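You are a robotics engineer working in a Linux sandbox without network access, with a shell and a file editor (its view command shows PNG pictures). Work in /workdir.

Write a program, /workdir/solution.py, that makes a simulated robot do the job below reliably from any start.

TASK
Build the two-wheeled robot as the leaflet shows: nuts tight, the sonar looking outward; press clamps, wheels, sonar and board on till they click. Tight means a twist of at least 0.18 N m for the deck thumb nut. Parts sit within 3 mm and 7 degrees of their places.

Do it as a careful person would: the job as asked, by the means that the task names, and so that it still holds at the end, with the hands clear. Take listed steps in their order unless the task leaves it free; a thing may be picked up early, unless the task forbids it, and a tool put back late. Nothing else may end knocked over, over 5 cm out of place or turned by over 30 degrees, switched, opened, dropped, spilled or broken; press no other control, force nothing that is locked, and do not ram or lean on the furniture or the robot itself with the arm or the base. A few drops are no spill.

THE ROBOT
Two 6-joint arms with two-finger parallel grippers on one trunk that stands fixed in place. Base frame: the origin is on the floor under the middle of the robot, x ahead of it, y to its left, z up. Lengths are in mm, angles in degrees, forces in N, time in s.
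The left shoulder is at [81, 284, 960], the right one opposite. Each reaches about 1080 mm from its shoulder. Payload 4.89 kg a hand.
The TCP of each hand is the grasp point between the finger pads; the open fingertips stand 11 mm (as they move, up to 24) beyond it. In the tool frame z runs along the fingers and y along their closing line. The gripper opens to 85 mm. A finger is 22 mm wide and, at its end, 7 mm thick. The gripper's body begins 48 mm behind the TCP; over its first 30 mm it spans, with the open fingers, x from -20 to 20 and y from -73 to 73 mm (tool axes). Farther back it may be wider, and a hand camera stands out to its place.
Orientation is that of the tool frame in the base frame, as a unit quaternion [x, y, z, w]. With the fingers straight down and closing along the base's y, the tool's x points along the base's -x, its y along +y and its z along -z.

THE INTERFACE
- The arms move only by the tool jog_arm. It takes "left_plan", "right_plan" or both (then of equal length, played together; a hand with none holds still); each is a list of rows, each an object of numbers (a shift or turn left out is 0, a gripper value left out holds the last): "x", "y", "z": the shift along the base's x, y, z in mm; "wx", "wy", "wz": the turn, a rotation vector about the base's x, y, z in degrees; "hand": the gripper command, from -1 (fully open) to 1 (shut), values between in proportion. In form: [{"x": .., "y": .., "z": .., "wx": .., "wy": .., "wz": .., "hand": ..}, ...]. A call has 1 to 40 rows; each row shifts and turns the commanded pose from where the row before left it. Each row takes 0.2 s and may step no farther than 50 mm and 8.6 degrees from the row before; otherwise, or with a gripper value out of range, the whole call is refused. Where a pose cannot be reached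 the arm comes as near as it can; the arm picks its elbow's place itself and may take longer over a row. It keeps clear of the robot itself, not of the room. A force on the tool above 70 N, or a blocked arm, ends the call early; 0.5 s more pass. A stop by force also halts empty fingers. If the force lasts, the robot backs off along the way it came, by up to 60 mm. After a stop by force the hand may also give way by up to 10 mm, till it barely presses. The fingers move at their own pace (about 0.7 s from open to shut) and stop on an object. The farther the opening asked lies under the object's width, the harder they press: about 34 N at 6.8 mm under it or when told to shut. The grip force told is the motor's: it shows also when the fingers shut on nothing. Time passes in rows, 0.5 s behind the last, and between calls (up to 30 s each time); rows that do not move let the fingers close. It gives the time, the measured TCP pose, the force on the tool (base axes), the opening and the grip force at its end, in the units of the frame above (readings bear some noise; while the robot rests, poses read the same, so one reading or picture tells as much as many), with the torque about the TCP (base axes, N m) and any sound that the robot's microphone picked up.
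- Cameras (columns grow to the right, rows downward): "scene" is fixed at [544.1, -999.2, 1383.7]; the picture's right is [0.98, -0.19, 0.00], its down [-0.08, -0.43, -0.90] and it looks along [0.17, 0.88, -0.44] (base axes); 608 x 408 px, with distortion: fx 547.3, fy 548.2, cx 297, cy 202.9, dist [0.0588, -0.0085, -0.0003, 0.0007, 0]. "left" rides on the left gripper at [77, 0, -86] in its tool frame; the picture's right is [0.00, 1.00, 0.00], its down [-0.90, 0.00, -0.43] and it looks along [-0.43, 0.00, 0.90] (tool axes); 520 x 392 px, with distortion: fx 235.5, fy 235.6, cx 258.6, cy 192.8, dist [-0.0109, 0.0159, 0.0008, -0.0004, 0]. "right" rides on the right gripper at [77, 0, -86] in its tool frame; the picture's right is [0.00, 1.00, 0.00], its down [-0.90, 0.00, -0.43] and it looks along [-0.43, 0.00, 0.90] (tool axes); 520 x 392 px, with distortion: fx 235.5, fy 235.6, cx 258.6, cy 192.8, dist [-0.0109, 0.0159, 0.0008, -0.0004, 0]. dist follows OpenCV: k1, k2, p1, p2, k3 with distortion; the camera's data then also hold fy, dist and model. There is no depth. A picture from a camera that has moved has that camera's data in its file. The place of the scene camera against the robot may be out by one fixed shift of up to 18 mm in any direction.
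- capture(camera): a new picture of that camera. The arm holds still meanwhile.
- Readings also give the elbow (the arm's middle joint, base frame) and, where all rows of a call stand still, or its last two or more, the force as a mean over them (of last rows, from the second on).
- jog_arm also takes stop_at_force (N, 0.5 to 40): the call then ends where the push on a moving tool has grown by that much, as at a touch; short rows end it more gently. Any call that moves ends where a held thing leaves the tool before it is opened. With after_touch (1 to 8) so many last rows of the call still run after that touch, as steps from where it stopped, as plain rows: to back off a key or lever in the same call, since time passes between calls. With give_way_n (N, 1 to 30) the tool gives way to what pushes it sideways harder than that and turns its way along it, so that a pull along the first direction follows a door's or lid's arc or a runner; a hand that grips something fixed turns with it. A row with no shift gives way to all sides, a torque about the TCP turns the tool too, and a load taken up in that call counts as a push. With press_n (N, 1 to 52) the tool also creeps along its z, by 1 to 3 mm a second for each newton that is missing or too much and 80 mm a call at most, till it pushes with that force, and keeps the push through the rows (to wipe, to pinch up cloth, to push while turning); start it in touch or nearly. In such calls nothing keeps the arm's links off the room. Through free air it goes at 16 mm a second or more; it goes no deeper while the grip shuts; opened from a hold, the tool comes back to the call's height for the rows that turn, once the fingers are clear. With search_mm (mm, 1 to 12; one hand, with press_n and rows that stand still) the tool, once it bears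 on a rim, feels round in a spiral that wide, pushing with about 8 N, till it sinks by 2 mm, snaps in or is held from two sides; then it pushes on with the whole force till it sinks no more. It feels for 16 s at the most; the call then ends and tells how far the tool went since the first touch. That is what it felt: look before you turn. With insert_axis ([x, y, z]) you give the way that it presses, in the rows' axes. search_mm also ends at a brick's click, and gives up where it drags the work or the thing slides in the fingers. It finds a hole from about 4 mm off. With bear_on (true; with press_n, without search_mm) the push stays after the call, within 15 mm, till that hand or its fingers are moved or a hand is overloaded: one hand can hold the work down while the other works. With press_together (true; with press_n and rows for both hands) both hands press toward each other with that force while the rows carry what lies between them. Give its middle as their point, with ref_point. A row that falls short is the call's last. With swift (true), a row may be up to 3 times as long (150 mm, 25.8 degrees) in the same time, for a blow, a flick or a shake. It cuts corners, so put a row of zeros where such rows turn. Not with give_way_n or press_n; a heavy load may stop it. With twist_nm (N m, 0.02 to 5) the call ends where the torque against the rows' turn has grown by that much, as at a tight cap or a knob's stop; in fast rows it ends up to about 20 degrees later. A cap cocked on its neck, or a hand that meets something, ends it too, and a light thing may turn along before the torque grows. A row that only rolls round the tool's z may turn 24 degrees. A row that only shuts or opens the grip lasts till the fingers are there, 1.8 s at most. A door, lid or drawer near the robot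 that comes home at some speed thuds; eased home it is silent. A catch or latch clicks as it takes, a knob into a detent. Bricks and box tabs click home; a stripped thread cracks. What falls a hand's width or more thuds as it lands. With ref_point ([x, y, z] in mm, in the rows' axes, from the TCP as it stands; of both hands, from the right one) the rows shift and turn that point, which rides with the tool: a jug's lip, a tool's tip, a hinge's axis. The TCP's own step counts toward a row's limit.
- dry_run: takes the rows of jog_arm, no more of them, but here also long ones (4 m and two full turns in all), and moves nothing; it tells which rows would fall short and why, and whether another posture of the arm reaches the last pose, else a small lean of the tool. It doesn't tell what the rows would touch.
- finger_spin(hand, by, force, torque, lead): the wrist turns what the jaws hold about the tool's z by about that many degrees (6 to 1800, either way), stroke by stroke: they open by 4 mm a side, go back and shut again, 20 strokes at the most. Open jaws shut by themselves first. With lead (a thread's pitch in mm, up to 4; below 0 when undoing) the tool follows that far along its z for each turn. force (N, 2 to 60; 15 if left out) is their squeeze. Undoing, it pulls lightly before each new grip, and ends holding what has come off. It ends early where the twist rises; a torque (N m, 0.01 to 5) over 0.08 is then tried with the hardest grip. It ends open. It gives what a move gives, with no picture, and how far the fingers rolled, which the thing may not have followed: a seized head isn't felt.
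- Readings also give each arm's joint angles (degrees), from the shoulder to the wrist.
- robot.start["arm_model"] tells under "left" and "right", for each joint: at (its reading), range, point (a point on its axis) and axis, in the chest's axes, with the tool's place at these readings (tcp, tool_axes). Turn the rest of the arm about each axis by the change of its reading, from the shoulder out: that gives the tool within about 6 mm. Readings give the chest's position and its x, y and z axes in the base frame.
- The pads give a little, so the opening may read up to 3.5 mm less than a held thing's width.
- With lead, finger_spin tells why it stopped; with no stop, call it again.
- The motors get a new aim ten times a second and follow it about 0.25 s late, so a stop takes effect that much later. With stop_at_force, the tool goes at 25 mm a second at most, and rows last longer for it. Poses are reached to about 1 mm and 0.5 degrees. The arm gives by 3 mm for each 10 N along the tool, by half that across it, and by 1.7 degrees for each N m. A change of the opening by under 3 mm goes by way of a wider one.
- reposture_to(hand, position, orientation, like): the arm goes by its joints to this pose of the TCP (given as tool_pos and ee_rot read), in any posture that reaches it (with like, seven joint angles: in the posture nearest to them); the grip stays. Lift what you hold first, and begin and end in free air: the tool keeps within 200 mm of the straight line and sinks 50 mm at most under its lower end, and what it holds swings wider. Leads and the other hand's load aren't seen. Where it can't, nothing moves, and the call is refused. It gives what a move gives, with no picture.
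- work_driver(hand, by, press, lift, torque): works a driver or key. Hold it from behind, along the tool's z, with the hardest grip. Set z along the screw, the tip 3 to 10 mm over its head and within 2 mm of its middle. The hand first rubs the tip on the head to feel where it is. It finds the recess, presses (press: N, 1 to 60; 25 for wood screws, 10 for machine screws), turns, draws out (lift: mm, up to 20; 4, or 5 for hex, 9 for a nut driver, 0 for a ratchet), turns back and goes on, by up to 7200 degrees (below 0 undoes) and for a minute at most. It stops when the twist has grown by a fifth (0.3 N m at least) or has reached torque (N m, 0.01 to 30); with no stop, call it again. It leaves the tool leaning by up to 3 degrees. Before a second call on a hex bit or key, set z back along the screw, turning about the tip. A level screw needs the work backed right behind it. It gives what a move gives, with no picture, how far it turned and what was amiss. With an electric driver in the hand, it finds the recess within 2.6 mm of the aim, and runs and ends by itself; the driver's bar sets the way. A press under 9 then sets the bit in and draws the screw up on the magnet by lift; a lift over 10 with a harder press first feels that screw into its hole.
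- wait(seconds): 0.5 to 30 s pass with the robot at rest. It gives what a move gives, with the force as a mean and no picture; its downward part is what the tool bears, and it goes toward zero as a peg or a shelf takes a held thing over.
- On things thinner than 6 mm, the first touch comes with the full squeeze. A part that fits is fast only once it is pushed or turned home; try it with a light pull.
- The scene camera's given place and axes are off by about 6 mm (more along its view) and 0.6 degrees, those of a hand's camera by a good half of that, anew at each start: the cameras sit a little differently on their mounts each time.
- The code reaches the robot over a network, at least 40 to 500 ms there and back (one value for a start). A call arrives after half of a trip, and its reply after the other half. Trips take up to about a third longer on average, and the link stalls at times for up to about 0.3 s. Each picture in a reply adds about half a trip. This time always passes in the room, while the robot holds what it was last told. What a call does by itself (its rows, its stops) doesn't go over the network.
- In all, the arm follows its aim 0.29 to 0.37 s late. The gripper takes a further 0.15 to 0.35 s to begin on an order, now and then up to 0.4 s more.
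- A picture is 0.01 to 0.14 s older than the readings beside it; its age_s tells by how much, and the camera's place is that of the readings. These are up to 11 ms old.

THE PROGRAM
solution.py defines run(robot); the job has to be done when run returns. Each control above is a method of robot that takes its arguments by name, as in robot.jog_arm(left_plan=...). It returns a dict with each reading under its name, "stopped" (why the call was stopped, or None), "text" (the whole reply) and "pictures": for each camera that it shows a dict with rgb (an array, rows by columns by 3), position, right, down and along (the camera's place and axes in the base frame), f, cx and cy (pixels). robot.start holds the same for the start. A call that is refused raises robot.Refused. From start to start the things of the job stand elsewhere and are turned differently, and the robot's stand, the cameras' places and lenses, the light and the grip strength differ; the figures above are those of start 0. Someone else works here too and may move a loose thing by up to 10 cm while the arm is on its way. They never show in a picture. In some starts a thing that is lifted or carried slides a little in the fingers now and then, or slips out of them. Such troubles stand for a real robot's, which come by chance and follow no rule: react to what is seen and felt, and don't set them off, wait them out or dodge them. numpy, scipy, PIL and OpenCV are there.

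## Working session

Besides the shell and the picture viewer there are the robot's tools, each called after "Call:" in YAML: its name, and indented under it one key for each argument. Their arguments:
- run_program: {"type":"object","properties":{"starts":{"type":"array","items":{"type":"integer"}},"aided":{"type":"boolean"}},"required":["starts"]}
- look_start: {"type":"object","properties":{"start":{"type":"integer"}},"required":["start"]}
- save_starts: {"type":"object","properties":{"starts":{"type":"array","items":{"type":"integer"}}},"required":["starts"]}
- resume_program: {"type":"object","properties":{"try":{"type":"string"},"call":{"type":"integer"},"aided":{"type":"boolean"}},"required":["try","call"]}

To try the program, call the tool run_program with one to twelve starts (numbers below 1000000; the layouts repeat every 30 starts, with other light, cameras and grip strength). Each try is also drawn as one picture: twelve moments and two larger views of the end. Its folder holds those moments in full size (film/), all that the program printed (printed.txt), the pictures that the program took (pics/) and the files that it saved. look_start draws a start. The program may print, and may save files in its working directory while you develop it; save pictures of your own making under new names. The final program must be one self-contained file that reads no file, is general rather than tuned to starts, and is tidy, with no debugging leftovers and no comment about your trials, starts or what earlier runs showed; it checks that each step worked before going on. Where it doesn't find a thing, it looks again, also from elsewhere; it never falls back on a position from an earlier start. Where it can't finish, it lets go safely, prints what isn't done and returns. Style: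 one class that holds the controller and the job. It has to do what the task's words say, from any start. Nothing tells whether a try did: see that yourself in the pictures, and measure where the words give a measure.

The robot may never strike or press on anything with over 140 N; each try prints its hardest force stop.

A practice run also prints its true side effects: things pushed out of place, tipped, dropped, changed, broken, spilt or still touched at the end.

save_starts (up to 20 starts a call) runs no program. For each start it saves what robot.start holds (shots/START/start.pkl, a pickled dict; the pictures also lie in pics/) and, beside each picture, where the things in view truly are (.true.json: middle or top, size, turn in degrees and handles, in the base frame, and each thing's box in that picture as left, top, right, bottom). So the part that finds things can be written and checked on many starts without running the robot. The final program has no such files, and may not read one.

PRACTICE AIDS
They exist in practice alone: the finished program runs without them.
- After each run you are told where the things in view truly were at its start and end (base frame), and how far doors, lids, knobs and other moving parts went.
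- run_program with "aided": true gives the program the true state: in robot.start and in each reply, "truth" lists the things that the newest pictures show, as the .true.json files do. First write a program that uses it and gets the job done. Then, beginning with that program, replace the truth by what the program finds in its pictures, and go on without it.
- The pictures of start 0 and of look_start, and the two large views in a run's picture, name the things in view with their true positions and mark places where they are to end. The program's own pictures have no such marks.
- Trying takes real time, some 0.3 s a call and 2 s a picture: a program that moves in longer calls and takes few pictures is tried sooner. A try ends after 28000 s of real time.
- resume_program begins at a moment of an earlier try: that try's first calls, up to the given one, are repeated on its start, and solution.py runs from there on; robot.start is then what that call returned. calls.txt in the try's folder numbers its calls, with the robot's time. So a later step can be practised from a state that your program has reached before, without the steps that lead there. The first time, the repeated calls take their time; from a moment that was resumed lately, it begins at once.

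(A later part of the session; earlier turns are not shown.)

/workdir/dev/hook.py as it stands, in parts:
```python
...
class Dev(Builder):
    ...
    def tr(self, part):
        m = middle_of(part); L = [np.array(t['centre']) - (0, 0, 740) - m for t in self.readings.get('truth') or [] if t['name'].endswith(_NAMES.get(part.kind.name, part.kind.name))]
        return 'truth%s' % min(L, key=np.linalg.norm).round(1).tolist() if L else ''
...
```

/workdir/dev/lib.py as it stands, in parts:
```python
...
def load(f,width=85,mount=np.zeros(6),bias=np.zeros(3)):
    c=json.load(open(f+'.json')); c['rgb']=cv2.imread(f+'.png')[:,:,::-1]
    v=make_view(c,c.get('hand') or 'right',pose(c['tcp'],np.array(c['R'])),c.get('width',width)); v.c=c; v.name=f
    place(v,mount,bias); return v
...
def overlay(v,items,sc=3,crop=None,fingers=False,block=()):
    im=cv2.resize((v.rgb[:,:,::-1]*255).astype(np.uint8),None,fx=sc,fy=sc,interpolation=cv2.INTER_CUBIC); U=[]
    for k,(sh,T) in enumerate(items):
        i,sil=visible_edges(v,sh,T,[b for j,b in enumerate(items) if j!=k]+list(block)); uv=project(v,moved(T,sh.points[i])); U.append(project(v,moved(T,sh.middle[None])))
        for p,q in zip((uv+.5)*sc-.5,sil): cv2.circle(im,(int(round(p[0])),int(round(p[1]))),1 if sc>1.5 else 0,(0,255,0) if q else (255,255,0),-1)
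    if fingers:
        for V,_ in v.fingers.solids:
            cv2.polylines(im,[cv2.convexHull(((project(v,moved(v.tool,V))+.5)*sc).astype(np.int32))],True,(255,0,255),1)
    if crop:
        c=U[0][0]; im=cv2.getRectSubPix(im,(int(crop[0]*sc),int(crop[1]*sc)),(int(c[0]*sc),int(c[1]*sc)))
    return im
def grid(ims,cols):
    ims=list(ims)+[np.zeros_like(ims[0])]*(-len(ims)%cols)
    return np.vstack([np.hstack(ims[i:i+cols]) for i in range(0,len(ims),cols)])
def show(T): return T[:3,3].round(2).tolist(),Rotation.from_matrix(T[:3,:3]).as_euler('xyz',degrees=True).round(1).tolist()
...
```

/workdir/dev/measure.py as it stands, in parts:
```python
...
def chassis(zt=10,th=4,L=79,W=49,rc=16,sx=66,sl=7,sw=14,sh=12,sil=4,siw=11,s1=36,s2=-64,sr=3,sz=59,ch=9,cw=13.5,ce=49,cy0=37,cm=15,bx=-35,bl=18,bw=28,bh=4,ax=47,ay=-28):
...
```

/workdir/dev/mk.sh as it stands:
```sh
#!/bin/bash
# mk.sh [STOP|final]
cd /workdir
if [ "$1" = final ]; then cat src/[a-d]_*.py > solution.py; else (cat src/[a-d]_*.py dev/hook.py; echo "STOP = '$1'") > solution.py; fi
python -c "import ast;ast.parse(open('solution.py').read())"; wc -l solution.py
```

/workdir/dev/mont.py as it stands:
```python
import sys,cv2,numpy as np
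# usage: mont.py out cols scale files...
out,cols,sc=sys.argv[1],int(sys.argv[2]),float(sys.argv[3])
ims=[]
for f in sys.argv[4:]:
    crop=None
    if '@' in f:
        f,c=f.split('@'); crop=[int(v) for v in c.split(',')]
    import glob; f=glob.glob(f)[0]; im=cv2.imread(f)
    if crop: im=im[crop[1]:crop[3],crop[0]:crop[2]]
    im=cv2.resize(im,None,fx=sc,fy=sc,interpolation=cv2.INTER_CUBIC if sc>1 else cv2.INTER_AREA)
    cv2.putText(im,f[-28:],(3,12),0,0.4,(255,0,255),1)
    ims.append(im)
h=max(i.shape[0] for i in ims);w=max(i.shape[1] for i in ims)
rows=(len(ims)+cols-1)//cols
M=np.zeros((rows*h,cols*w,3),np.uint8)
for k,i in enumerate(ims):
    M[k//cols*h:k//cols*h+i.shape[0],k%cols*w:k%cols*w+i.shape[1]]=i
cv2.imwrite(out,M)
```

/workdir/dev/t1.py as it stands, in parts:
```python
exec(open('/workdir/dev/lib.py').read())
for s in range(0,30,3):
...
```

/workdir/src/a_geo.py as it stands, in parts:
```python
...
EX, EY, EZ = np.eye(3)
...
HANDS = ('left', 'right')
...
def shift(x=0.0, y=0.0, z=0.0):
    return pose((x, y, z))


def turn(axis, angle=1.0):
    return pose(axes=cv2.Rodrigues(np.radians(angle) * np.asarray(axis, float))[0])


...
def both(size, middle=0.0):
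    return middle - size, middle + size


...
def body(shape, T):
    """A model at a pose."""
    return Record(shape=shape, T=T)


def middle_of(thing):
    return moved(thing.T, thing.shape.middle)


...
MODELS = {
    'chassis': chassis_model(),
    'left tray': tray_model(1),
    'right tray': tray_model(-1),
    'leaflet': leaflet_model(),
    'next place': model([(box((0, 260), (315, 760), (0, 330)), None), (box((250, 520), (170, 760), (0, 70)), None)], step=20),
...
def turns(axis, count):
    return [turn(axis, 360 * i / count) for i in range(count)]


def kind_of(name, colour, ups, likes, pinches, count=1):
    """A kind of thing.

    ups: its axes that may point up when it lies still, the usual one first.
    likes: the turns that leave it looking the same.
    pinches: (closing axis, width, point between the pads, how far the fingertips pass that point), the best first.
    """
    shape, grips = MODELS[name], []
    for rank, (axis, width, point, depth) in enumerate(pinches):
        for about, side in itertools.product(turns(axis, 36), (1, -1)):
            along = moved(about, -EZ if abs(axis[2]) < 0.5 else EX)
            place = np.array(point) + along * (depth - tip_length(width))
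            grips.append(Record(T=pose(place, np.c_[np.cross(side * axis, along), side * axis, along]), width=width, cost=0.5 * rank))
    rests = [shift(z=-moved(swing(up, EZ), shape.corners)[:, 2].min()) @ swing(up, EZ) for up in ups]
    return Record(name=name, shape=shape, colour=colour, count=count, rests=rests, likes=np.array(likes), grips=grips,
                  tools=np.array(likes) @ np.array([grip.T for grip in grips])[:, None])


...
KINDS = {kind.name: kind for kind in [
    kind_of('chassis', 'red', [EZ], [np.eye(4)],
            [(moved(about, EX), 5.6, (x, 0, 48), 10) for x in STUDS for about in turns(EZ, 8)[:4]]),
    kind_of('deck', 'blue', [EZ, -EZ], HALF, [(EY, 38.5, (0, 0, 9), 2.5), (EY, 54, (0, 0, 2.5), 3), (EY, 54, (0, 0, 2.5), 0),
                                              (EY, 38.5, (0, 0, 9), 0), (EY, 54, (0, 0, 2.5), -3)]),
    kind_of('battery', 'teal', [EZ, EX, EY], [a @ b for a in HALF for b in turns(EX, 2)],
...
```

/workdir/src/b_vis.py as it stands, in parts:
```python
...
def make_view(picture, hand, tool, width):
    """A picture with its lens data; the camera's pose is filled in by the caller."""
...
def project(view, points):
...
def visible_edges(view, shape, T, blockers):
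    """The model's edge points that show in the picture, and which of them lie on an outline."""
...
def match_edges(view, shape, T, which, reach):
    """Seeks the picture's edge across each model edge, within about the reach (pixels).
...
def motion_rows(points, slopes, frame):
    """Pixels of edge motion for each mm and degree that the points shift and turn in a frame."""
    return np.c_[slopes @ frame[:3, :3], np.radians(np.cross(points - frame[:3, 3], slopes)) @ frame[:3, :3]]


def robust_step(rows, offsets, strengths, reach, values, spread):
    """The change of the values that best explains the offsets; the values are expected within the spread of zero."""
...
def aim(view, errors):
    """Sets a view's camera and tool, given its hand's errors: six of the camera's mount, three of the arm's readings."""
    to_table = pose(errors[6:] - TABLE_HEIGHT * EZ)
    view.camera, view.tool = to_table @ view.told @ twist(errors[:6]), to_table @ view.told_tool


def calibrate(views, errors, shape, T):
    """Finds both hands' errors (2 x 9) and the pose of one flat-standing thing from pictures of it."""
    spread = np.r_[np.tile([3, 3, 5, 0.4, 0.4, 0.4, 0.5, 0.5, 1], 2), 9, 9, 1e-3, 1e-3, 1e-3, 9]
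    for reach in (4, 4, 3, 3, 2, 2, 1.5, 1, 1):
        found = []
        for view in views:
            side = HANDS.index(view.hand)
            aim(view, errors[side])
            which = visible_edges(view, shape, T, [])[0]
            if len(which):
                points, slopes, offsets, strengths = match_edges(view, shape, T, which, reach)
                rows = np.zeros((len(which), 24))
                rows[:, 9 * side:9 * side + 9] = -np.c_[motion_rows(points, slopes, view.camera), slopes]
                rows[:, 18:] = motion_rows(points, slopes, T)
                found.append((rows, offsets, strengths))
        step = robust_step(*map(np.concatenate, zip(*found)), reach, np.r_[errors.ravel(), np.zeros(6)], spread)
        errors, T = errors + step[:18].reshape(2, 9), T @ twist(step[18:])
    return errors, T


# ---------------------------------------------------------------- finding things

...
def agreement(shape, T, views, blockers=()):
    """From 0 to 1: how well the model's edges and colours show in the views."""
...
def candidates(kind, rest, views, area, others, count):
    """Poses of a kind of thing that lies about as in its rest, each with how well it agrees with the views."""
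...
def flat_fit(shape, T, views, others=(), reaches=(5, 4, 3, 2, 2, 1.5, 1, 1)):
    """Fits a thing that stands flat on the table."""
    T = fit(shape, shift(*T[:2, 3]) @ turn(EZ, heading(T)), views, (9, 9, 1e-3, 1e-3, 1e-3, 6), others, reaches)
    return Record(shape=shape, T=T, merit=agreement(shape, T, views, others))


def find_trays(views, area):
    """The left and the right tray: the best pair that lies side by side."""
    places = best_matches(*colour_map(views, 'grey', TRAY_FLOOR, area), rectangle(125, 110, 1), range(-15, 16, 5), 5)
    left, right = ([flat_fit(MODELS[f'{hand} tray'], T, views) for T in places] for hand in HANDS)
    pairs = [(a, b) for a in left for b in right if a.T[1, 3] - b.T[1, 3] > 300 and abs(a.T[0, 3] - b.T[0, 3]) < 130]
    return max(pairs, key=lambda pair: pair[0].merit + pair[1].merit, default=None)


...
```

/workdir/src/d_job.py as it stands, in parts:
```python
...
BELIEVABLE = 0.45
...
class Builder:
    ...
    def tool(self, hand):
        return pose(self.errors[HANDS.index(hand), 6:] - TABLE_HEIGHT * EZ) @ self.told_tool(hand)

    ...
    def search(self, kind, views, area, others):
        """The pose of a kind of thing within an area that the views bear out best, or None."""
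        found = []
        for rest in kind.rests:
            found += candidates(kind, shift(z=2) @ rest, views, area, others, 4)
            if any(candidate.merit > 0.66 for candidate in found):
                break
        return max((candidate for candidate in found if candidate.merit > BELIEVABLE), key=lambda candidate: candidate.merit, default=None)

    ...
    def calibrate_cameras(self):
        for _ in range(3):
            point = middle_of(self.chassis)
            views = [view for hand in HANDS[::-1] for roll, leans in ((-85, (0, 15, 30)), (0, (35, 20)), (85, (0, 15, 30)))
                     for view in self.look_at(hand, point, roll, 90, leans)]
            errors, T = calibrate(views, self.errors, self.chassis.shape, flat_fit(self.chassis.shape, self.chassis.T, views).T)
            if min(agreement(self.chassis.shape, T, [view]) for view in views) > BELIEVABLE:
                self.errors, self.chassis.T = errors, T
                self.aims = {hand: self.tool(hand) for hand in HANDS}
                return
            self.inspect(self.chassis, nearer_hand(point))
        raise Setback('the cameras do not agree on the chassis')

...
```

```bash
cd /workdir; for s in 1020 1021 1022; do grep -v '^    ' runs/019_start$s/trace.txt | sed 's/search//; s/\[[^]]*|[^]]*\]//; s/  #[0-9]* //' | tr '\n' ' ' | cut -c1-1200; echo; done; head -20 runs/019_start1023/trace.txt | cut -c1-150
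```

```text
t0 #0 survey   chassis 16 ('0.61', '')  deck 16 ('0.75', '')  battery 16 ('0.53', '')  board 16 ('0.75', '')  sonar 16 ('0.81', '')  wheel 16 ('0.80', '')  wheel 16 ('0.78', '')  motor 16 ('0.60', '')  motor 16 ('0.57', '')  clamp 16 ('0.71', '')  clamp 16 ('0.68', '')  nut 16 ('0.68', '')  nut 16 ('0.62', '')  pillar 16 ('0.66', '')  pillar 16 None  pillar 28 None  pillar 40 ('0.65', '') t292 survey [[-1.2, -1.8, -3.0, -0.2, -0.4, 0.1, -0.4, -0.5, 0.4], [-0.4, 1.1, -0.7, -0.1, -0.1, 0.1, 0.4, 0.5, 1.4]] [795.  62.  -0.] end t302 calls 139 pics 46 real 278 cpu 74 

t0 #0 survey   chassis 16 ('0.59', '')  deck 16 ('0.89', '')  battery 16 ('0.65', '')  board 16 ('0.77', '')  sonar 16 ('0.86', '')  wheel 16 ('0.85', '')  wheel 16 ('0.78', '')  motor 16 ('0.69', '')  motor 16 ('0.63', '')  clamp 16 ('0.84', '')  clamp 16 ('0.74', '')  nut 16 ('0.80', '')  nut 16 ('0.62', '')  pillar 16 ('0.71', '')  pillar 16 ('0.66', '') t145 survey [[0.8, -0.6, 7.0, 0.4, -0.1, -0.2, -0.4, -0.1, -0.3], [-0.1, 1.9, -1.2, -0.4, 0.2, 0.1, 0.4, 0.1, 0.2]] [688. -81.   0.] end t182 calls 82 pics 22 real 199 cpu 66 

t0 #0 survey   chassis 16 ('0.56', '')  deck 16 ('0.82', '')  battery 16 ('0.65', '')  board 16 ('0.72', '')  sonar 16 ('0.84', '')  wheel 16 ('0.81', '')  wheel 16 ('0.77', '')  motor 16 ('0.64', '')  motor 16 ('0.62', '')  clamp 16 ('0.80', '')  clamp 16 ('0.65', '')  nut 16 ('0.66', '')  nut 16 ('0.63', '')  pillar 16 ('0.79', '')  pillar 16 ('0.71', '') t136 survey [[2.6, -4.3, 1.0, 0.1, 0.4, 0.1, 0.2, 0.5, 0.8], [-0.8, -1.3, -7.9, -0.2, 0.1, -0.3, -0.2, -0.5, 1.1]] [632.  11.  -0.] end t171 calls 72 pics 22 real 199 cpu 73 

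t0 #0 survey 
  #53 search chassis 16 None
  #96 search chassis 12 None
  #96 SETBACK the chassis is not to be seen
t149 #96 survey 
  #151 search chassis 16 None
  #188 search chassis 12 None
  #188 SETBACK the chassis is not to be seen
t299 #188 survey 
  #235 search chassis 16 None
  #270 search chassis 12 None
  #270 SETBACK the chassis is not to be seen
t434 #270 survey 
  #322 search chassis 16 None
  #360 search chassis 12 None
  #360 SETBACK the chassis is not to be seen
t581 #360 survey 
  #409 search chassis 16 None
  #443 search chassis 12 None
  #443 SETBACK the chassis is not to be seen
```

```bash
cd /workdir; python - <<'E'
s=open('src/b_vis.py').read()
i=s.index('def calibrate('); j=s.index('# ---------------------------------------------------------------- finding things')
s=s[:i]+'''def calibrate(views, errors, things):
    """Finds both hands' errors (2 x 9) from pictures of things that stand flat on the table, and corrects the things' poses."""
    spread = np.r_[np.tile([3, 3, 5, 0.4, 0.4, 0.4, 0.5, 0.5, 1], 2), np.full(3 * len(things), 9)]
    for reach in (4, 4, 3, 3, 2, 2, 1.5, 1, 1):
        found = []
        for view, (i, thing) in itertools.product(views, enumerate(things)):
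            side = HANDS.index(view.hand)
            aim(view, errors[side])
            which = visible_edges(view, thing.shape, thing.T, [])[0]
            if len(which):
                points, slopes, offsets, strengths = match_edges(view, thing.shape, thing.T, which, reach)
                rows = np.zeros((len(which), len(spread)))
                rows[:, 9 * side:9 * side + 9] = -np.c_[motion_rows(points, slopes, view.camera), slopes]
                rows[:, 18 + 3 * i:21 + 3 * i] = motion_rows(points, slopes, thing.T)[:, [0, 1, 5]]
                found.append((rows, offsets, strengths))
        step = robust_step(*map(np.concatenate, zip(*found)), reach, np.r_[errors.ravel(), np.zeros(3 * len(things))], spread)
        errors = errors + step[:18].reshape(2, 9)
        for thing, (x, y, yaw) in zip(things, step[18:].reshape(-1, 3)):
            thing.T = thing.T @ shift(x, y) @ turn(EZ, yaw)
    for view in views:
        aim(view, errors[HANDS.index(view.hand)])
    return errors


'''+s[j:]
open('src/b_vis.py','w').write(s)
s=open('dev/lib.py').read()
s+='''
def runviews(run,cal=True):
    L=pickle.load(open(run+'/log.pkl','rb')); V=[]
    for m in L['views']:
        f=f"{run}/pics/{m['n']:03d}_{m['hand']}"
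        c=json.load(open(f+'.json')); c['rgb']=cv2.imread(f+'.png')[:,:,::-1]; c['truth']=m['truth'] or []
        v=make_view(c,m['hand'],m['tool'],m['width']); v.c=c; v.m=m; v.n=m['n']; aim(v,(m['errors'] if cal else np.zeros((2,9)))[HANDS.index(v.hand)]); V.append(v)
    return V
def oneview(run,n):
    L=pickle.load(open(run+'/log.pkl','rb')); m=min(L['views'],key=lambda m:abs(m['n']-n))
    f=f"{run}/pics/{m['n']:03d}_{m['hand']}"
    c=json.load(open(f+'.json')); c['rgb']=cv2.imread(f+'.png')[:,:,::-1]; c['truth']=m['truth'] or []
    v=make_view(c,m['hand'],m['tool'],m['width']); v.c=c; v.m=m; v.n=m['n']; aim(v,m['errors'][HANDS.index(v.hand)]); return v
def known(v): return [body(MODELS[k],T) for k,T,_ in v.m['things']]
'''
s=s.replace('''    for k,(sh,T) in enumerate(items):
        i,sil=visible_edges(v,sh,T,[b for j,b in enumerate(items) if j!=k]+list(block))''','''    for k,b0 in enumerate(items):
        sh,T=b0.shape,b0.T
        i,sil=visible_edges(v,sh,T,[b for j,b in enumerate(items) if j!=k]+list(block))''')
open('dev/lib.py','w').write(s)
E
cat > dev/det4.py <<'E'
exec(open('/workdir/dev/lib.py').read())
np.set_printoptions(linewidth=200,suppress=True)
for run in sys.argv[1:]:
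    V=runviews(run,False)[:22]; S=V[:16]; t0=time.time()
    trays=find_trays(S[:4],((400,1100),(-640,600))); print(run,[round(t.merit,2) for t in trays])
    e=calibrate(S,np.zeros((2,9)),list(trays)); print(e.round(1).ravel(),time.time()-t0)
    mid=(trays[0].T[:3,3]+trays[1].T[:3,3])/2; area=((mid[0]-220,mid[0]+300),both(520,mid[1]))
    C=candidates(KINDS['chassis'],np.eye(4),S,area,list(trays),2); c=max(C,key=lambda c:c.merit); print([round(c.merit,2) for c in C],[round(agreement(t.shape,t.T,S),2) for t in trays])
    ch=flat_fit(MODELS['chassis'],c.T,S)
    if '1023' not in run:
        e2=calibrate(V[16:],e,[ch]); print(e2.round(1).ravel(),[round(agreement(ch.shape,ch.T,[v]),2) for v in V[16:]],show(ch.T))
        e3=calibrate(V,e2,[ch,*trays]); print(e3.round(1).ravel(),[round(agreement(ch.shape,ch.T,[v]),2) for v in V[16:]],show(ch.T))
E
export OMP_NUM_THREADS=1 OPENBLAS_NUM_THREADS=1; python dev/det4.py runs/019_* | sed 's/np.float64//g'
```

```text
Traceback (most recent call last):
  File "/workdir/dev/det4.py", line 4, in <module>
    V=runviews(run,False)[:22]; S=V[:16]; t0=time.time()
      ~~~~~~~~^^^^^^^^^^^
  File "<string>", line 48, in runviews
FileNotFoundError: [Errno 2] No such file or directory: 'runs/019_start1020/pics/003_left.json'
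```

```bash
cd /workdir; ls runs/019_start1020/pics | grep png | head -12 | tr '\n' ' '; head -12 runs/019_start1020/calls.txt | tr '\n' ';'; python -c "
import pickle;print([ (m['n'],m['hand']) for m in pickle.load(open('runs/019_start1020/log.pkl','rb'))['views']][:9])"; ls runs/019_start1023/pics | wc -l; tail -1 runs/019_start1023/trace.txt
```

```text
000_left.png 000_right.png 000_scene.png 004_left.png 007_left.png 013_right.png 016_right.png 024_left.png 028_left.png 030_left.png 033_left.png 035_left.png 1 3.3 s jog_arm;2 6.8 s jog_arm;3 7.0 s capture;4 10.1 s jog_arm;5 11.7 s jog_arm;6 11.9 s capture;7 16.0 s jog_arm;8 19.9 s jog_arm;9 21.4 s jog_arm;10 21.6 s capture;11 24.5 s jog_arm;12 26.0 s jog_arm;[(3, 'left'), (6, 'left'), (10, 'right'), (13, 'right'), (19, 'left'), (22, 'left'), (24, 'left'), (26, 'left'), (28, 'left')]
354
end t949 calls 553 pics 174 real 712 cpu 125
```

```bash
cd /workdir; python - <<'E'
s=open('dev/lib.py').read()
i=s.index('def runviews'); 
s=s[:i]+'''def _files(run): return sorted((f[:-4] for f in glob.glob(run+'/pics/*.png') if not f.split('/')[-1].startswith('000')),key=lambda f:int(f.split('/')[-1].split('_')[0]))
def _mk(m,f,cal=True):
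    c=json.load(open(f+'.json')); c['rgb']=cv2.imread(f+'.png')[:,:,::-1]; c['truth']=m['truth'] or []
    v=make_view(c,m['hand'],m['tool'],m['width']); v.c=c; v.m=m; v.n=m['n']; v.name=f; aim(v,(m['errors'] if cal else np.zeros((2,9)))[HANDS.index(v.hand)]); return v
def runviews(run,cal=True,count=None):
    L=pickle.load(open(run+'/log.pkl','rb'))['views']; F=_files(run); assert len(L)==len(F),(len(L),len(F))
    return [_mk(m,f,cal) for m,f in list(zip(L,F))[:count]]
def oneview(run,n):
    L=pickle.load(open(run+'/log.pkl','rb'))['views']; F=_files(run)
    return _mk(*min(zip(L,F),key=lambda p:abs(p[0]['n']-n)))
def known(v): return [body(MODELS[k],T) for k,T,_ in v.m['things']]
'''
open('dev/lib.py','w').write(s)
E
sed -i 's/runviews(run,False)\[:22\]/runviews(run,False,22)/' dev/det4.py; export OMP_NUM_THREADS=1 OPENBLAS_NUM_THREADS=1; python dev/det4.py runs/019_* | sed 's/np.float64//g'
```

```text
runs/019_start1020 [(0.44), (0.42)]
[ 5.1 -1.3 -2.7 -0.3 -0.2 -0.  -0.8 -0.2  2.9 -3.9  2.4 -3.9 -0.1 -0.1 -0.   0.8  0.2  0.3] 3.9831268787384033
[(0.48), (0.35), (0.14), (0.13)] [(0.53), (0.55)]
[-1.2 -1.8 -3.  -0.2 -0.4  0.1 -0.4 -0.5  0.4 -0.4  1.1 -0.7 -0.1 -0.1  0.1  0.4  0.5  1.4] [(0.67), (0.72), (0.63), (0.69), (0.66), (0.63)] ([829.8, 98.18, 0.0], [0.0, 0.0, -164.3])
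[-0.9 -2.9 -2.4 -0.5 -0.4 -0.1 -0.6 -0.7  0.5  0.2  1.1 -1.9 -0.3 -0.2 -0.1  0.6  0.7  0.7] [(0.65), (0.71), (0.61), (0.66), (0.65), (0.6)] ([829.73, 98.09, 0.0], [0.0, 0.0, -164.2])
runs/019_start1021 [(0.52), (0.5)]
[ 4.   0.3  6.7  0.2 -0.5 -0.5 -1.5  1.2  2.7 -1.2  2.5 -0.5 -0.3  0.1 -0.   1.5 -1.2  0.2] 3.628913164138794
[(0.66), (0.45), (0.24), (0.22)] [(0.56), (0.63)]
[ 0.9 -0.6  7.   0.4 -0.1 -0.2 -0.4 -0.1 -0.3 -0.1  1.9 -1.2 -0.4  0.2  0.1  0.4  0.1  0.2] [(0.74), (0.77), (0.69), (0.73), (0.7), (0.69)] ([729.09, -119.28, -0.0], [0.0, -0.0, -179.6])
[ 0.2 -0.2  6.4  0.4  0.1 -0.3 -0.4 -0.  -0.5 -1.1  1.9 -1.7 -0.5  0.4  0.1  0.4  0.   0.2] [(0.73), (0.76), (0.68), (0.73), (0.69), (0.69)] ([729.02, -119.28, -0.0], [0.0, -0.0, -179.5])
runs/019_start1022 [(0.59), (0.46)]
[ 4.1 -2.4 -3.1  0.2  0.2  0.2  0.2  0.4 -1.  -1.2 -0.4 -9.6 -0.2  0.3 -0.1 -0.2 -0.4  0.5] 4.710042476654053
[(0.68), (0.48), (0.18), (0.18)] [(0.63), (0.66)]
[ 2.6 -4.3  1.   0.1  0.4  0.1  0.2  0.5  0.8 -0.8 -1.3 -7.9 -0.2  0.1 -0.3 -0.2 -0.5  1.1] [(0.67), (0.71), (0.66), (0.73), (0.69), (0.68)] ([677.74, 24.75, 0.0], [0.0, 0.0, -169.7])
[ 2.3 -3.8 -0.2  0.2  0.5  0.3  0.1  0.5  0.5  0.8 -0.7 -9.5 -0.2 -0.3 -0.3 -0.1 -0.5  0.5] [(0.62), (0.69), (0.63), (0.71), (0.7), (0.67)] ([677.64, 24.7, 0.0], [0.0, 0.0, -169.8])
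runs/019_start1023 [(0.41), (0.45)]
[ 9.9 -4.7 -1.4 -0.1 -1.1 -0.4  0.2  0.3  3.4 -5.6  5.8  0.8 -0.5 -0.1 -0.1 -0.2 -0.3  0.7] 4.4663989543914795
[(0.65), (0.43), (0.15), (0.14)] [(0.5), (0.59)]
```

```bash
cd /workdir; python - <<'E'
s=open('src/d_job.py').read()
s=s.replace("""            errors, T = calibrate(views, self.errors, self.chassis.shape, flat_fit(self.chassis.shape, self.chassis.T, views).T)
            if min(agreement(self.chassis.shape, T, [view]) for view in views) > BELIEVABLE:
                self.errors, self.chassis.T = errors, T
""","""            found = flat_fit(self.chassis.shape, self.chassis.T, views)
            errors = calibrate(views, self.errors, [found])
            if min(agreement(found.shape, found.T, [view]) for view in views) > BELIEVABLE:
                self.errors, self.chassis.T = errors, found.T
""")
s=s.replace("""        return max((candidate for candidate in found if candidate.merit > BELIEVABLE), key=""","""        return max((candidate for candidate in found if candidate.merit > kind.believable), key=""")
open('src/d_job.py','w').write(s)
s=open('src/a_geo.py').read()
s=s.replace("pinches, count=1):","pinches, count=1, believable=0.45):").replace("colour=colour, count=count,","colour=colour, count=count, believable=believable,")
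s=s.replace("for about in turns(EZ, 8)[:4]]),","for about in turns(EZ, 8)[:4]], believable=0.2),")
open('src/a_geo.py','w').write(s)
E
dev/mk.sh
```

```text
1339 solution.py
```

Call:
run_program:
  starts: [1021,1022]
  aided: true

```text
start 1021: the program ran to its end; ended at 1284 s after 686 calls; force stops 0; side effects: none; picture: runs/020_start1021/film.png
truly, at the start (base frame, mm): robot chassis middle [729.0, -119.0, 770.0], turned -90.0 degrees; drive motor middle [625.0, 98.0, 754.0], turned -96.0 degrees; deck pillar middle [774.0, 314.0, 756.0], turned 65.0 degrees; drive motor middle [625.0, -258.0, 754.0], turned -87.0 degrees; deck pillar middle [588.0, -461.0, 756.0], turned 126.0 degrees; battery pack middle [528.0, 171.0, 750.0], turned 88.0 degrees; top deck middle [563.0, -44.0, 746.0], turned 48.0 degrees; motor clamp middle [684.0, 205.0, 758.0], turned -134.0 degrees; motor clamp middle [700.0, -375.0, 758.0], turned 130.0 degrees; drive wheel middle [625.0, 215.0, 770.0], turned 72.0 degrees; drive wheel middle [625.0, -375.0, 770.0], turned 69.0 degrees; deck thumb nut middle [594.0, 175.0, 751.0], turned 90.0 degrees; deck thumb nut middle [739.0, -437.0, 747.0], turned -155.0 degrees; control board middle [923.0, -387.0, 749.0], turned -6.0 degrees; sonar head middle [534.0, -318.0, 747.0], turned -90.0 degrees; first robot tray middle [690.0, 145.0, 747.0], turned -90.0 degrees
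truly, at the end (base frame, mm): robot chassis middle [610.0, -85.0, 770.0], turned -90.0 degrees; drive motor middle [610.0, -49.0, 770.0], turned -90.0 degrees; deck pillar middle [774.0, 314.0, 756.0], turned 65.0 degrees; drive motor middle [610.0, -120.0, 770.0], turned -90.0 degrees; deck pillar middle [588.0, -461.0, 756.0], turned 126.0 degrees; battery pack middle [644.0, -85.0, 762.0], turned 90.0 degrees; top deck middle [607.0, 339.0, 746.0], turned 90.0 degrees; motor clamp middle [684.0, 205.0, 758.0], turned -134.0 degrees; motor clamp middle [572.0, -112.0, 766.0], turned 143.0 degrees; drive wheel middle [625.0, 215.0, 770.0], turned 71.0 degrees; drive wheel middle [625.0, -375.0, 770.0], turned 70.0 degrees; deck thumb nut middle [594.0, 175.0, 751.0], turned 90.0 degrees; deck thumb nut middle [739.0, -437.0, 747.0], turned -155.0 degrees; control board middle [923.0, -387.0, 749.0], turned -6.0 degrees; sonar head middle [534.0, -318.0, 747.0], turned -90.0 degrees; second robot tray middle [690.0, -305.0, 747.0], turned -90.0 degrees
Setback: the battery does not lie in its seat.
Setback: the clamp does not go in.
Setback: the clamp is not to be seen.
Setback: the clamp is not to be seen.
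Setback: the clamp is not to be seen.
Setback: the clamp is not to be seen.
Setback: the clamp is not to be seen.
Not done: clamp, clamp, wheel, wheel, sonar, pillar, pillar, deck, nut, nut, board

start 1022: the program ran to its end; ended at 458 s after 231 calls; force stops 0; side effects: none; picture: runs/020_start1022/film.png
truly, at the start (base frame, mm): robot chassis middle [678.0, 25.0, 770.0], turned -80.0 degrees; drive motor middle [575.0, 198.0, 754.0], turned -90.0 degrees; deck pillar middle [530.0, 379.0, 756.0], turned 125.0 degrees; drive motor middle [556.0, -169.0, 754.0], turned -90.0 degrees; deck pillar middle [817.0, -275.0, 756.0], turned -105.0 degrees; battery pack middle [664.0, 165.0, 754.0], turned 25.0 degrees; top deck middle [824.0, 268.0, 752.0], turned 79.0 degrees; motor clamp middle [740.0, 188.0, 758.0], turned 85.0 degrees; motor clamp middle [633.0, -170.0, 758.0], turned 109.0 degrees; drive wheel middle [575.0, 315.0, 770.0], turned 69.0 degrees; drive wheel middle [551.0, -285.0, 770.0], turned 67.0 degrees; deck thumb nut middle [553.0, 80.0, 747.0], turned 73.0 degrees; deck thumb nut middle [496.0, 23.0, 747.0], turned 8.0 degrees; control board middle [707.0, -273.0, 753.0], turned -111.0 degrees; sonar head middle [694.0, -73.0, 747.0], turned 2.0 degrees; second robot tray middle [619.0, -218.0, 747.0], turned -92.0 degrees
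truly, at the end (base frame, mm): robot chassis middle [614.0, 11.0, 770.0], turned -90.0 degrees; drive motor middle [575.0, 198.0, 754.0], turned -91.0 degrees; deck pillar middle [530.0, 379.0, 756.0], turned 125.0 degrees; drive motor middle [556.0, -169.0, 754.0], turned -90.0 degrees; deck pillar middle [817.0, -275.0, 756.0], turned -105.0 degrees; battery pack middle [613.0, 19.0, 774.0], turned 11.0 degrees; top deck middle [824.0, 268.0, 752.0], turned 79.0 degrees; motor clamp middle [740.0, 188.0, 758.0], turned 85.0 degrees; motor clamp middle [633.0, -170.0, 758.0], turned 109.0 degrees; drive wheel middle [575.0, 315.0, 770.0], turned 70.0 degrees; drive wheel middle [551.0, -285.0, 770.0], turned 67.0 degrees; deck thumb nut middle [487.0, 93.0, 747.0], turned 59.0 degrees; deck thumb nut middle [496.0, 23.0, 747.0], turned 8.0 degrees; control board middle [707.0, -273.0, 753.0], turned -111.0 degrees; sonar head middle [694.0, -73.0, 747.0], turned 2.0 degrees; first robot tray middle [640.0, 245.0, 747.0], turned -90.0 degrees
Setback: the battery does not go in.
Setback: the right hand has no free way.
Setback: the right hand has no free way.
Setback: the right hand has no free way.
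Setback: the right hand has no free way.
Setback: the right hand has no free way.
Not done: battery, motor, motor, clamp, clamp, wheel, wheel, sonar, pillar, pillar, deck, nut, nut, board
```

```bash
cd /workdir; cat > dev/tr.sh <<'E'
#!/bin/bash
# tr.sh run [from] [to]
f=$(ls -d /workdir/runs/*$1* | tail -1); sed -n '/survey \[/,$p' $f/trace.txt | grep -v '^    [a-z]' | sed "s/'//g; s/, / /g; s/^  //" | sed -n "${2:-1},${3:-999}p" | cut -c1-170
E
chmod +x dev/tr.sh; dev/tr.sh 020_start1021 1 100; echo; dev/tr.sh 020_start1022 1 32
```

```text
t148 survey [[1.3 -0.3 6.6 0.4 -0.2 -0.1 -0.4 -0.3 -0.6] [0.3 1.8 -1.3 -0.5 0.0 0.2 0.4 0.3 -0.2]] [688. -81.   0.]
t148 #82 prepare 
#91 refine deck True [562.6 -43.7 0.0|-0.7 0.0 137.4] d0.4 [0.94 0.89] truth[0.4 -0.2 -0.0]
#91 pick deck left w38 g0.0 cost1.1 lean 1>0 roll -11>-6 open 54>48
#97 refine deck True [562.7 -43.8 0.2|-0.4 0.1 137.4] d0.2 [0.94 0.89 0.88] truth[0.3 -0.2 -0.2]
#103 put [608.0 339.0 0.0|0.0 0.0 0.0]
#106 hold [-0.11 -0.11 -0.02] [0.0 0.0 0.2] 0.75 truth[-0.8 -0.2 0.2]
#108 feel 4.5 [-0.2 -0.1 4.5] [0.1 -0.1 0.9] [0.01 -0.08 0.02] True 38.3
#122 chassis True [-0.10 -0.30 0.00|-0.0 0.0 0.0] 0.69 truth[-0.2 -0.0 0.0]
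#122 pick chassis right w6 g0.0 cost1.4 lean 0>0 roll 76>69 open 22>16
#124 chassis True [-0.00 0.09 -0.00|-0.0 -0.0 -0.0] 0.69 truth[-0.2 0.1 0.0]
#130 put [609.0 -81.0 0.0|0.0 0.0 180.0]
#134 hold [0.51 0.54 0.06] [-0.1 0.0 -0.0] 0.64 truth[0.5 0.6 0.4]
#136 feel 4.1 [0.0 -0.4 4.1] [0.3 -0.4 -0.3] [0.0 -0.03 0.01] True 5.8
#144 chassis True [-0.44 -0.18 -0.04|-0.1 0.1 -0.1] 0.71 truth[-0.3 0.2 -0.0]
t294 #144 do_step battery
#150 refine battery True [528.0 171.1 9.4|-1.9 3.2 178.1] d0.5 [0.52 0.57] truth[0.0 -0.1 0.6]
#150 pick battery left w50 g0.0 cost1.3 lean 4>0 roll 13>31 open 66>60
#152 refine battery True [528.1 171.4 8.8|-2.8 3.3 178.2] d0.7 [0.49 0.59 0.47] truth[-0.1 -0.4 1.2]
#160 hold [-4.4 0.22 4.21] [0.2 -1.2 -0.2] 0.51 truth[-5.3 0.6 5.4]
#160 chassis True [-0.24 -0.30 -0.00|0.0 0.0 -0.1] 0.69 truth[-0.5 -0.1 -0.0]
#163 feel 1.6 [0.7 -1.7 1.6] [0.6 0.3 0.2] [0.0 -0.04 0.0] True 50.5
#166 chassis True [0.10 0.21 0.00|-0.0 -0.0 0.0] 0.73 truth[-0.4 0.1 -0.0]
#169 chassis True [0.11 -0.02 -0.00|-0.0 -0.0 0.0] 0.71 truth[-0.3 0.1 -0.0]
#171 chassis True [0.01 -0.01 0.00|-0.0 -0.0 -0.0] 0.71 truth[-0.3 0.1 -0.0]
#171 SETBACK the battery does not lie in its seat
#179 chassis True [-0.08 0.12 -0.00|0.0 0.0 0.1] 0.73 truth[-0.4 0.2 0.0]
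t366 #179 do_step battery
#184 refine battery True [639.5 -83.2 26.7|4.3 0.9 178.8] d7.1 [0.59 0.68] truth[0.5 0.2 0.3]
#184 pick battery right w50 g0.0 cost1.4 lean 4>0 roll -22>-19 open 66>60
#186 refine battery True [639.4 -83.3 26.7|3.1 1.4 178.5] d0.1 [0.60 0.64 0.61] truth[0.6 0.3 0.3]
#193 hold [-1.89 0.1 2.0] [-0.1 11.3 0.1] 0.55 truth[-2.2 0.4 1.9]
#193 chassis True [-0.24 -0.17 0.00|-0.0 0.0 -0.0] 0.62 truth[-0.6 0.0 0.0]
#195 feel 3.4 [-0.5 -0.1 3.4] [0.1 0.1 0.3] [-0.02 0.03 0.03] True 50.7
#199 chassis True [0.96 0.11 0.00|0.0 -0.0 0.1] 0.71 truth[0.4 0.2 0.0]
t401 #199 do_step motor
#205 refine motor True [625.7 -258.4 12.6|1.5 1.4 179.1] d1.0 [0.59 0.58] truth[-0.7 0.4 1.4]
#205 pick motor right w20 g0.5 cost3.7 lean 19>20 roll 95>82 open 36>30
#207 refine motor True [624.9 -258.2 13.2|0.5 -0.5 179.4] d0.9 [0.51 0.52 0.70] truth[0.1 0.2 0.8]
#216 hold [-5.54 0.3 5.52] [0.0 -2.1 0.0] 0.67 truth[-0.2 -6.3 4.8]
#216 chassis True [-0.10 0.41 -0.00|-0.0 0.0 0.0] 0.76 truth[0.3 0.6 0.0]
#219 feel 3.3 [2.1 -0.3 3.2] [0.0 0.2 1.1] [-0.03 -0.03 -0.05] True 19.9
#223 chassis True [-1.16 -0.19 0.00|0.0 -0.0 0.4] 0.71 truth[0.1 0.4 0.0]
t441 #223 do_step motor
#229 refine motor True [625.4 97.7 13.1|1.7 -2.1 0.8] d1.1 [0.57 0.62] truth[-0.4 0.3 0.9]
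#229 pick motor left w20 g0.5 cost3.7 lean 18>20 roll -78>-65 open 36>30
#233 refine motor True [625.2 97.5 13.3|0.5 -1.2 0.2] d0.3 [0.57 0.58 0.71] truth[-0.2 0.5 0.7]
#241 hold [-0.92 -0.15 -0.01] [-0.0 -0.0 0.0] 0.51 truth[0.6 2.2 0.1]
#241 chassis True [0.28 0.29 0.00|-0.0 0.0 -0.1] 0.75 truth[0.4 0.7 -0.0]
#243 feel 7.4 [-1.2 0.2 7.4] [0.0 0.1 1.1] [-0.03 0.02 0.03] True 20.0
#245 hold [-0.29 -0.05 -0.0] [-0.0 -0.0 -0.0] 0.52 truth[0.6 1.6 0.6]
#245 chassis True [0.03 -0.14 0.00|-0.0 0.0 -0.0] 0.77 truth[0.4 0.5 -0.0]
#248 feel 7.3 [0.2 0.5 7.3] [0.3 0.3 1.0] [-0.01 0.01 0.03] True 20.0
#250 hold [-3.62 0.1 3.97] [-0.0 -1.5 0.1] 0.63 truth[-0.0 6.6 3.2]
#250 chassis True [-0.39 0.03 0.00|0.0 -0.0 -0.1] 0.75 truth[0.0 0.6 -0.0]
#252 feel 4.6 [-0.3 0.3 4.6] [0.1 0.5 1.3] [-0.01 0.0 0.03] True 20.0
#254 hold [0.03 0.02 0.0] [-0.0 -0.0 0.0] 0.63 truth[0.8 7.0 3.2]
#254 chassis True [0.14 0.29 0.00|-0.0 -0.0 0.0] 0.74 truth[0.1 0.8 -0.0]
#256 feel 4.5 [0.7 -0.5 4.5] [-0.5 -0.5 1.3] [0.01 0.01 -0.01] True 20.0
#259 chassis True [-0.66 -0.75 -0.00|-0.0 -0.0 -0.3] 0.73 truth[0.5 0.1 0.0]
t504 #259 do_step clamp
#271 refine clamp True [700.1 -375.4 17.4|-0.0 -0.1 40.0] d1.1 [0.79 0.84] truth[-0.1 0.4 0.6]
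#271 pick clamp right w28 g0.5 cost1.7 lean 0>0 roll -42>73 open 44>38
#273 refine clamp True [700.1 -375.4 17.2|-0.3 -0.0 40.0] d0.2 [0.79 0.84 0.80] truth[-0.1 0.4 0.8]
#281 hold [0.09 0.23 0.0] [0.0 0.0 0.0] 0.67 truth[-0.4 -0.2 2.0]
#281 chassis True [-0.32 -0.28 0.00|0.0 -0.0 0.2] 0.77 truth[0.2 -0.2 0.0]
#283 feel 12.8 [-0.2 -0.5 12.8] [0.8 0.7 0.8] [-0.02 -0.02 -0.01] True 28.1
#285 hold [-0.43 0.06 -0.0] [0.0 0.0 0.0] 0.65 truth[0.3 -0.7 1.3]
#285 chassis True [0.12 -0.28 -0.00|0.0 0.0 -0.1] 0.77 truth[0.3 -0.5 0.0]
#287 feel 4.8 [0.7 0.7 4.8] [0.8 -1.1 1.6] [0.01 0.02 0.01] True 28.1
#301 press False 14 5.3 [0.5 4.8 20.8]
#303 hold [0.03 0.12 -0.23] [-0.1 9.7 0.0] 0.65 truth[-0.3 -2.4 3.8]
#303 chassis True [1.00 4.62 0.00|-0.0 0.0 -0.1] 0.72 truth[-0.7 0.2 0.0]
#307 feel 10.9 [0.1 0.6 10.9] [0.7 -0.3 0.5] [0.01 0.02 0.01] True 28.1
#309 hold [-0.14 0.08 -0.0] [-0.0 0.0 0.0] 0.69 truth[0.2 -2.8 3.4]
#309 chassis True [0.20 -0.14 0.00|0.0 0.0 -0.0] 0.77 truth[-0.5 0.0 0.0]
#311 feel 11.4 [-0.5 -0.3 11.4] [0.5 0.4 0.6] [0.0 -0.02 -0.02] True 28.1
#313 hold [0.52 -0.14 0.0] [0.0 -0.0 0.0] 0.67 truth[-0.2 -2.3 3.1]
#313 chassis True [-0.33 0.33 -0.00|0.0 0.0 0.0] 0.73 truth[-0.8 0.3 0.0]
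#315 feel 11.0 [0.0 -0.8 11.0] [-0.4 1.0 -0.1] [0.02 0.01 0.0] True 28.1
#317 hold [-0.18 0.02 -0.0] [-0.0 0.0 0.0] 0.69 truth[0.6 -2.9 3.6]
#317 chassis True [0.37 0.04 0.00|-0.0 0.0 -0.1] 0.74 truth[-0.5 0.4 0.0]
#319 feel 11.0 [-0.3 0.0 11.0] [0.4 -0.7 0.5] [0.02 0.01 0.0] True 28.1
#321 hold [0.09 0.08 0.0] [-0.0 0.0 0.0] 0.72 truth[0.5 -3.0 3.3]
#321 chassis True [0.04 -0.33 -0.00|0.0 -0.0 0.1] 0.76 truth[-0.4 0.1 0.0]
#323 feel 10.8 [-0.3 0.8 10.8] [0.0 0.1 0.4] [0.0 0.0 -0.02] True 28.1
#325 hold [-0.02 0.1 0.0] [-0.0 0.0 0.0] 0.70 truth[-0.1 -2.8 3.0]
#325 chassis True [-0.17 0.19 0.00|-0.0 0.0 -0.0] 0.73 truth[-0.6 0.3 0.0]
#327 feel 26.4 [0.7 0.4 26.4] [0.1 1.0 0.3] [-0.04 0.01 -0.02] True 28.1
#329 hold [0.28 -0.09 0.0] [-0.0 0.0 0.0] 0.69 truth[0.1 -1.9 3.3]
#329 chassis True [-0.49 0.27 -0.00|0.0 -0.0 0.2] 0.75 truth[-0.1 0.5 0.0]
#331 feel 11.1 [-0.6 -1.2 11.1] [-0.2 0.2 0.3] [-0.01 0.0 -0.03] True 28.1
#333 hold [-0.07 0.0 0.0] [-0.0 0.0 0.0] 0.70 truth[0.1 -2.8 3.6]
#333 chassis True [0.35 -0.19 -0.00|-0.0 0.0 -0.2] 0.74 truth[0.3 0.3 0.0]
#336 feel 11.0 [-0.7 0.9 11.0] [0.4 -0.8 -0.1] [-0.01 0.05 0.0] True 28.1
#338 hold [-0.21 0.02 -0.0] [-0.0 -0.0 -0.0] 0.72 truth[0.2 -2.3 3.3]
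#338 chassis True [-0.13 -0.02 0.00|0.0 -0.0 0.1] 0.75 truth[0.1 0.3 0.0]
#340 feel 10.9 [0.1 0.3 10.9] [0.3 0.1 0.7] [0.0 -0.01 0.02] True 28.1
#342 hold [0.09 -0.01 0.0] [-0.0 0.0 0.0] 0.72 truth[0.1 -2.5 3.4]
#342 chassis True [-0.09 -0.11 -0.00|-0.0 0.0 -0.0] 0.76 truth[0.0 0.2 0.0]

t141 survey [[2.8 -4.0 0.4 0.1 0.3 0.2 0.3 0.6 -0.1] [-0.6 -0.8 -8.1 -0.1 0.0 -0.3 -0.3 -0.6 0.8]] [632.  11.  -0.]
t141 #73 prepare 
#77 refine nut True [552.6 79.2 7.0|-0.8 -0.4 15.8] d0.6 [0.63 0.66] truth[0.4 0.8 -0.0]
#77 pick nut left w26 g0.0 cost1.0 lean 1>0 roll 7>-7 open 42>36
#79 refine nut True [552.7 79.3 6.9|-0.2 -0.7 13.7] d0.2 [0.62 0.63 0.56] truth[0.3 0.7 0.1]
#84 put [492.0 91.3 7.0|0.0 0.0 0.0]
#87 hold [-5.16 -0.33 5.22] [-0.0 -4.4 0.0] 0.56 truth[-4.0 2.3 5.7]
#89 feel 0.6 [-0.4 -0.0 0.6] [-0.6 0.1 0.0] [0.01 0.01 -0.01] False 26.0
#98 chassis True [0.01 0.19 0.00|-0.0 -0.0 -0.0] 0.69 truth[0.3 0.4 -0.0]
#98 pick chassis left w6 g0.0 cost1.3 lean 0>0 roll -56>-63 open 22>16
#100 chassis True [-0.04 -0.06 0.00|0.0 0.0 0.0] 0.70 truth[0.3 0.3 -0.0]
#105 put [613.0 11.3 -0.0|0.0 0.0 180.0]
#108 hold [0.4 -0.47 -0.02] [-0.0 -0.0 0.0] 0.64 truth[-0.1 0.1 -0.4]
#110 feel 4.2 [0.8 0.0 4.2] [0.0 -0.3 -0.1] [-0.03 0.0 0.01] True 5.6
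#119 chassis True [-0.06 0.65 -0.22|0.1 -0.1 -0.1] 0.72 truth[0.1 0.3 0.0]
t254 #119 do_step battery
#123 refine battery True [663.8 164.9 13.0|0.2 0.1 -64.4] d0.4 [0.58 0.63] truth[0.2 0.1 1.0]
#123 pick battery left w50 g0.0 cost2.2 lean 10>10 roll -56>25 open 66>60
#126 refine battery True [663.7 164.9 13.0|0.4 0.6 -64.5] d0.1 [0.58 0.58 0.52] truth[0.3 0.1 1.0]
#133 hold [-3.44 -0.12 3.15] [0.1 2.7 -0.1] 0.59 truth[-4.4 -0.3 3.8]
#133 chassis True [-0.30 0.16 0.00|-0.0 0.0 0.0] 0.64 truth[-0.2 0.5 -0.0]
#135 feel 4.7 [1.0 0.3 4.7] [0.5 0.3 0.2] [0.02 0.02 0.01] True 50.1
#137 hold [0.34 -0.02 0.0] [0.0 0.0 -0.0] 0.56 truth[-4.1 -0.7 3.0]
#137 chassis True [0.30 -0.16 0.00|0.0 -0.0 0.0] 0.61 truth[0.1 0.3 -0.0]
#139 feel 4.6 [0.2 -0.4 4.6] [-0.2 -1.4 0.3] [0.01 0.04 0.06] True 50.1
#141 hold [-0.12 -0.01 -0.0] [0.0 0.0 -0.0] 0.56 truth[-3.8 -0.4 3.4]
#141 chassis True [0.13 0.03 -0.00|-0.0 -0.0 -0.0] 0.61 truth[0.2 0.3 -0.0]
#143 feel 4.5 [-0.4 0.2 4.5] [0.8 -0.2 0.5] [0.03 -0.01 -0.01] True 50.1
#145 hold [0.22 -0.02 0.0] [0.0 0.0 -0.0] 0.60 truth[-4.5 -0.3 3.2]
#145 chassis True [0.01 0.02 -0.00|-0.0 0.0 -0.0] 0.60 truth[0.2 0.3 -0.0]
#147 feel 4.6 [-0.1 -0.1 4.6] [0.8 0.1 1.5] [0.0 0.03 -0.04] True 50.1
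#149 hold [-0.15 0.0 -0.0] [0.0 0.0 -0.0] 0.55 truth[-4.0 -0.5 3.3]
```

```bash
cd /workdir; tail -qn1 runs/020_*/trace.txt; stat -c '%y %n' runs/020_*/trace.txt runs/019_*/trace.txt| cut -c12-19,36-; cat > dev/ov.py <<'E'
# ov.py run kind scale crop n1 n2 ... : overlay known things / load
exec(open('/workdir/dev/lib.py').read())
run=glob.glob('/workdir/runs/*'+sys.argv[1]+'*')[-1]; kind=sys.argv[2]; sc=float(sys.argv[3]); crop=[int(v) for v in sys.argv[4].split('x')]; ims=[]
for n in sys.argv[5:]:
    plain=n.endswith('p'); v=oneview(run,int(n.rstrip('p'))); K=known(v)
    mine=sorted([b for b in K if b.shape is MODELS[kind]],key=lambda b:np.linalg.norm(middle_of(b)-v.tool[:3,3]))[:1]
    if plain:
        c=project(v,middle_of(mine[0])[None])[0]; im=cv2.getRectSubPix(cv2.resize((v.rgb[:,:,::-1]*255).astype(np.uint8),None,fx=sc,fy=sc,interpolation=cv2.INTER_CUBIC),(int(crop[0]*sc),int(crop[1]*sc)),(int(c[0]*sc),int(c[1]*sc)))
    else: im=overlay(v,mine,sc,crop,block=[b for b in K if b is not mine[0]])
    cv2.putText(im,str(v.n),(3,12),0,.45,(255,0,255),1); ims.append(im)
cv2.imwrite('/workdir/pics/m.png',grid(ims,max(1,int(1600//(crop[0]*sc)))))
E
python dev/ov.py 020_start1021 battery 3.5 110x100 147p 150p 160p 160 && cp pics/m.png pics/m1.png; python dev/ov.py 020_start1021 motor 3.5 110x100 205p 207p 216p 216 229p 233p 241p 241; python dev/mont.py pics/m2.png 1 1 pics/m1.png; python -c "
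import cv2,numpy as np; cv2.imwrite('pics/m.png',np.vstack([cv2.imread('pics/m1.png'),cv2.imread('pics/m.png')]))"
```

```text
end t1284 calls 686 pics 186 real 1049 cpu 159
end t458 calls 231 pics 63 real 405 cpu 80
21:53:04 runs/020_start1021/trace.txt
21:42:20 runs/020_start1022/trace.txt
21:25:11 runs/019_start1020/trace.txt
21:23:52 runs/019_start1021/trace.txt
21:23:51 runs/019_start1022/trace.txt
21:32:26 runs/019_start1023/trace.txt
```

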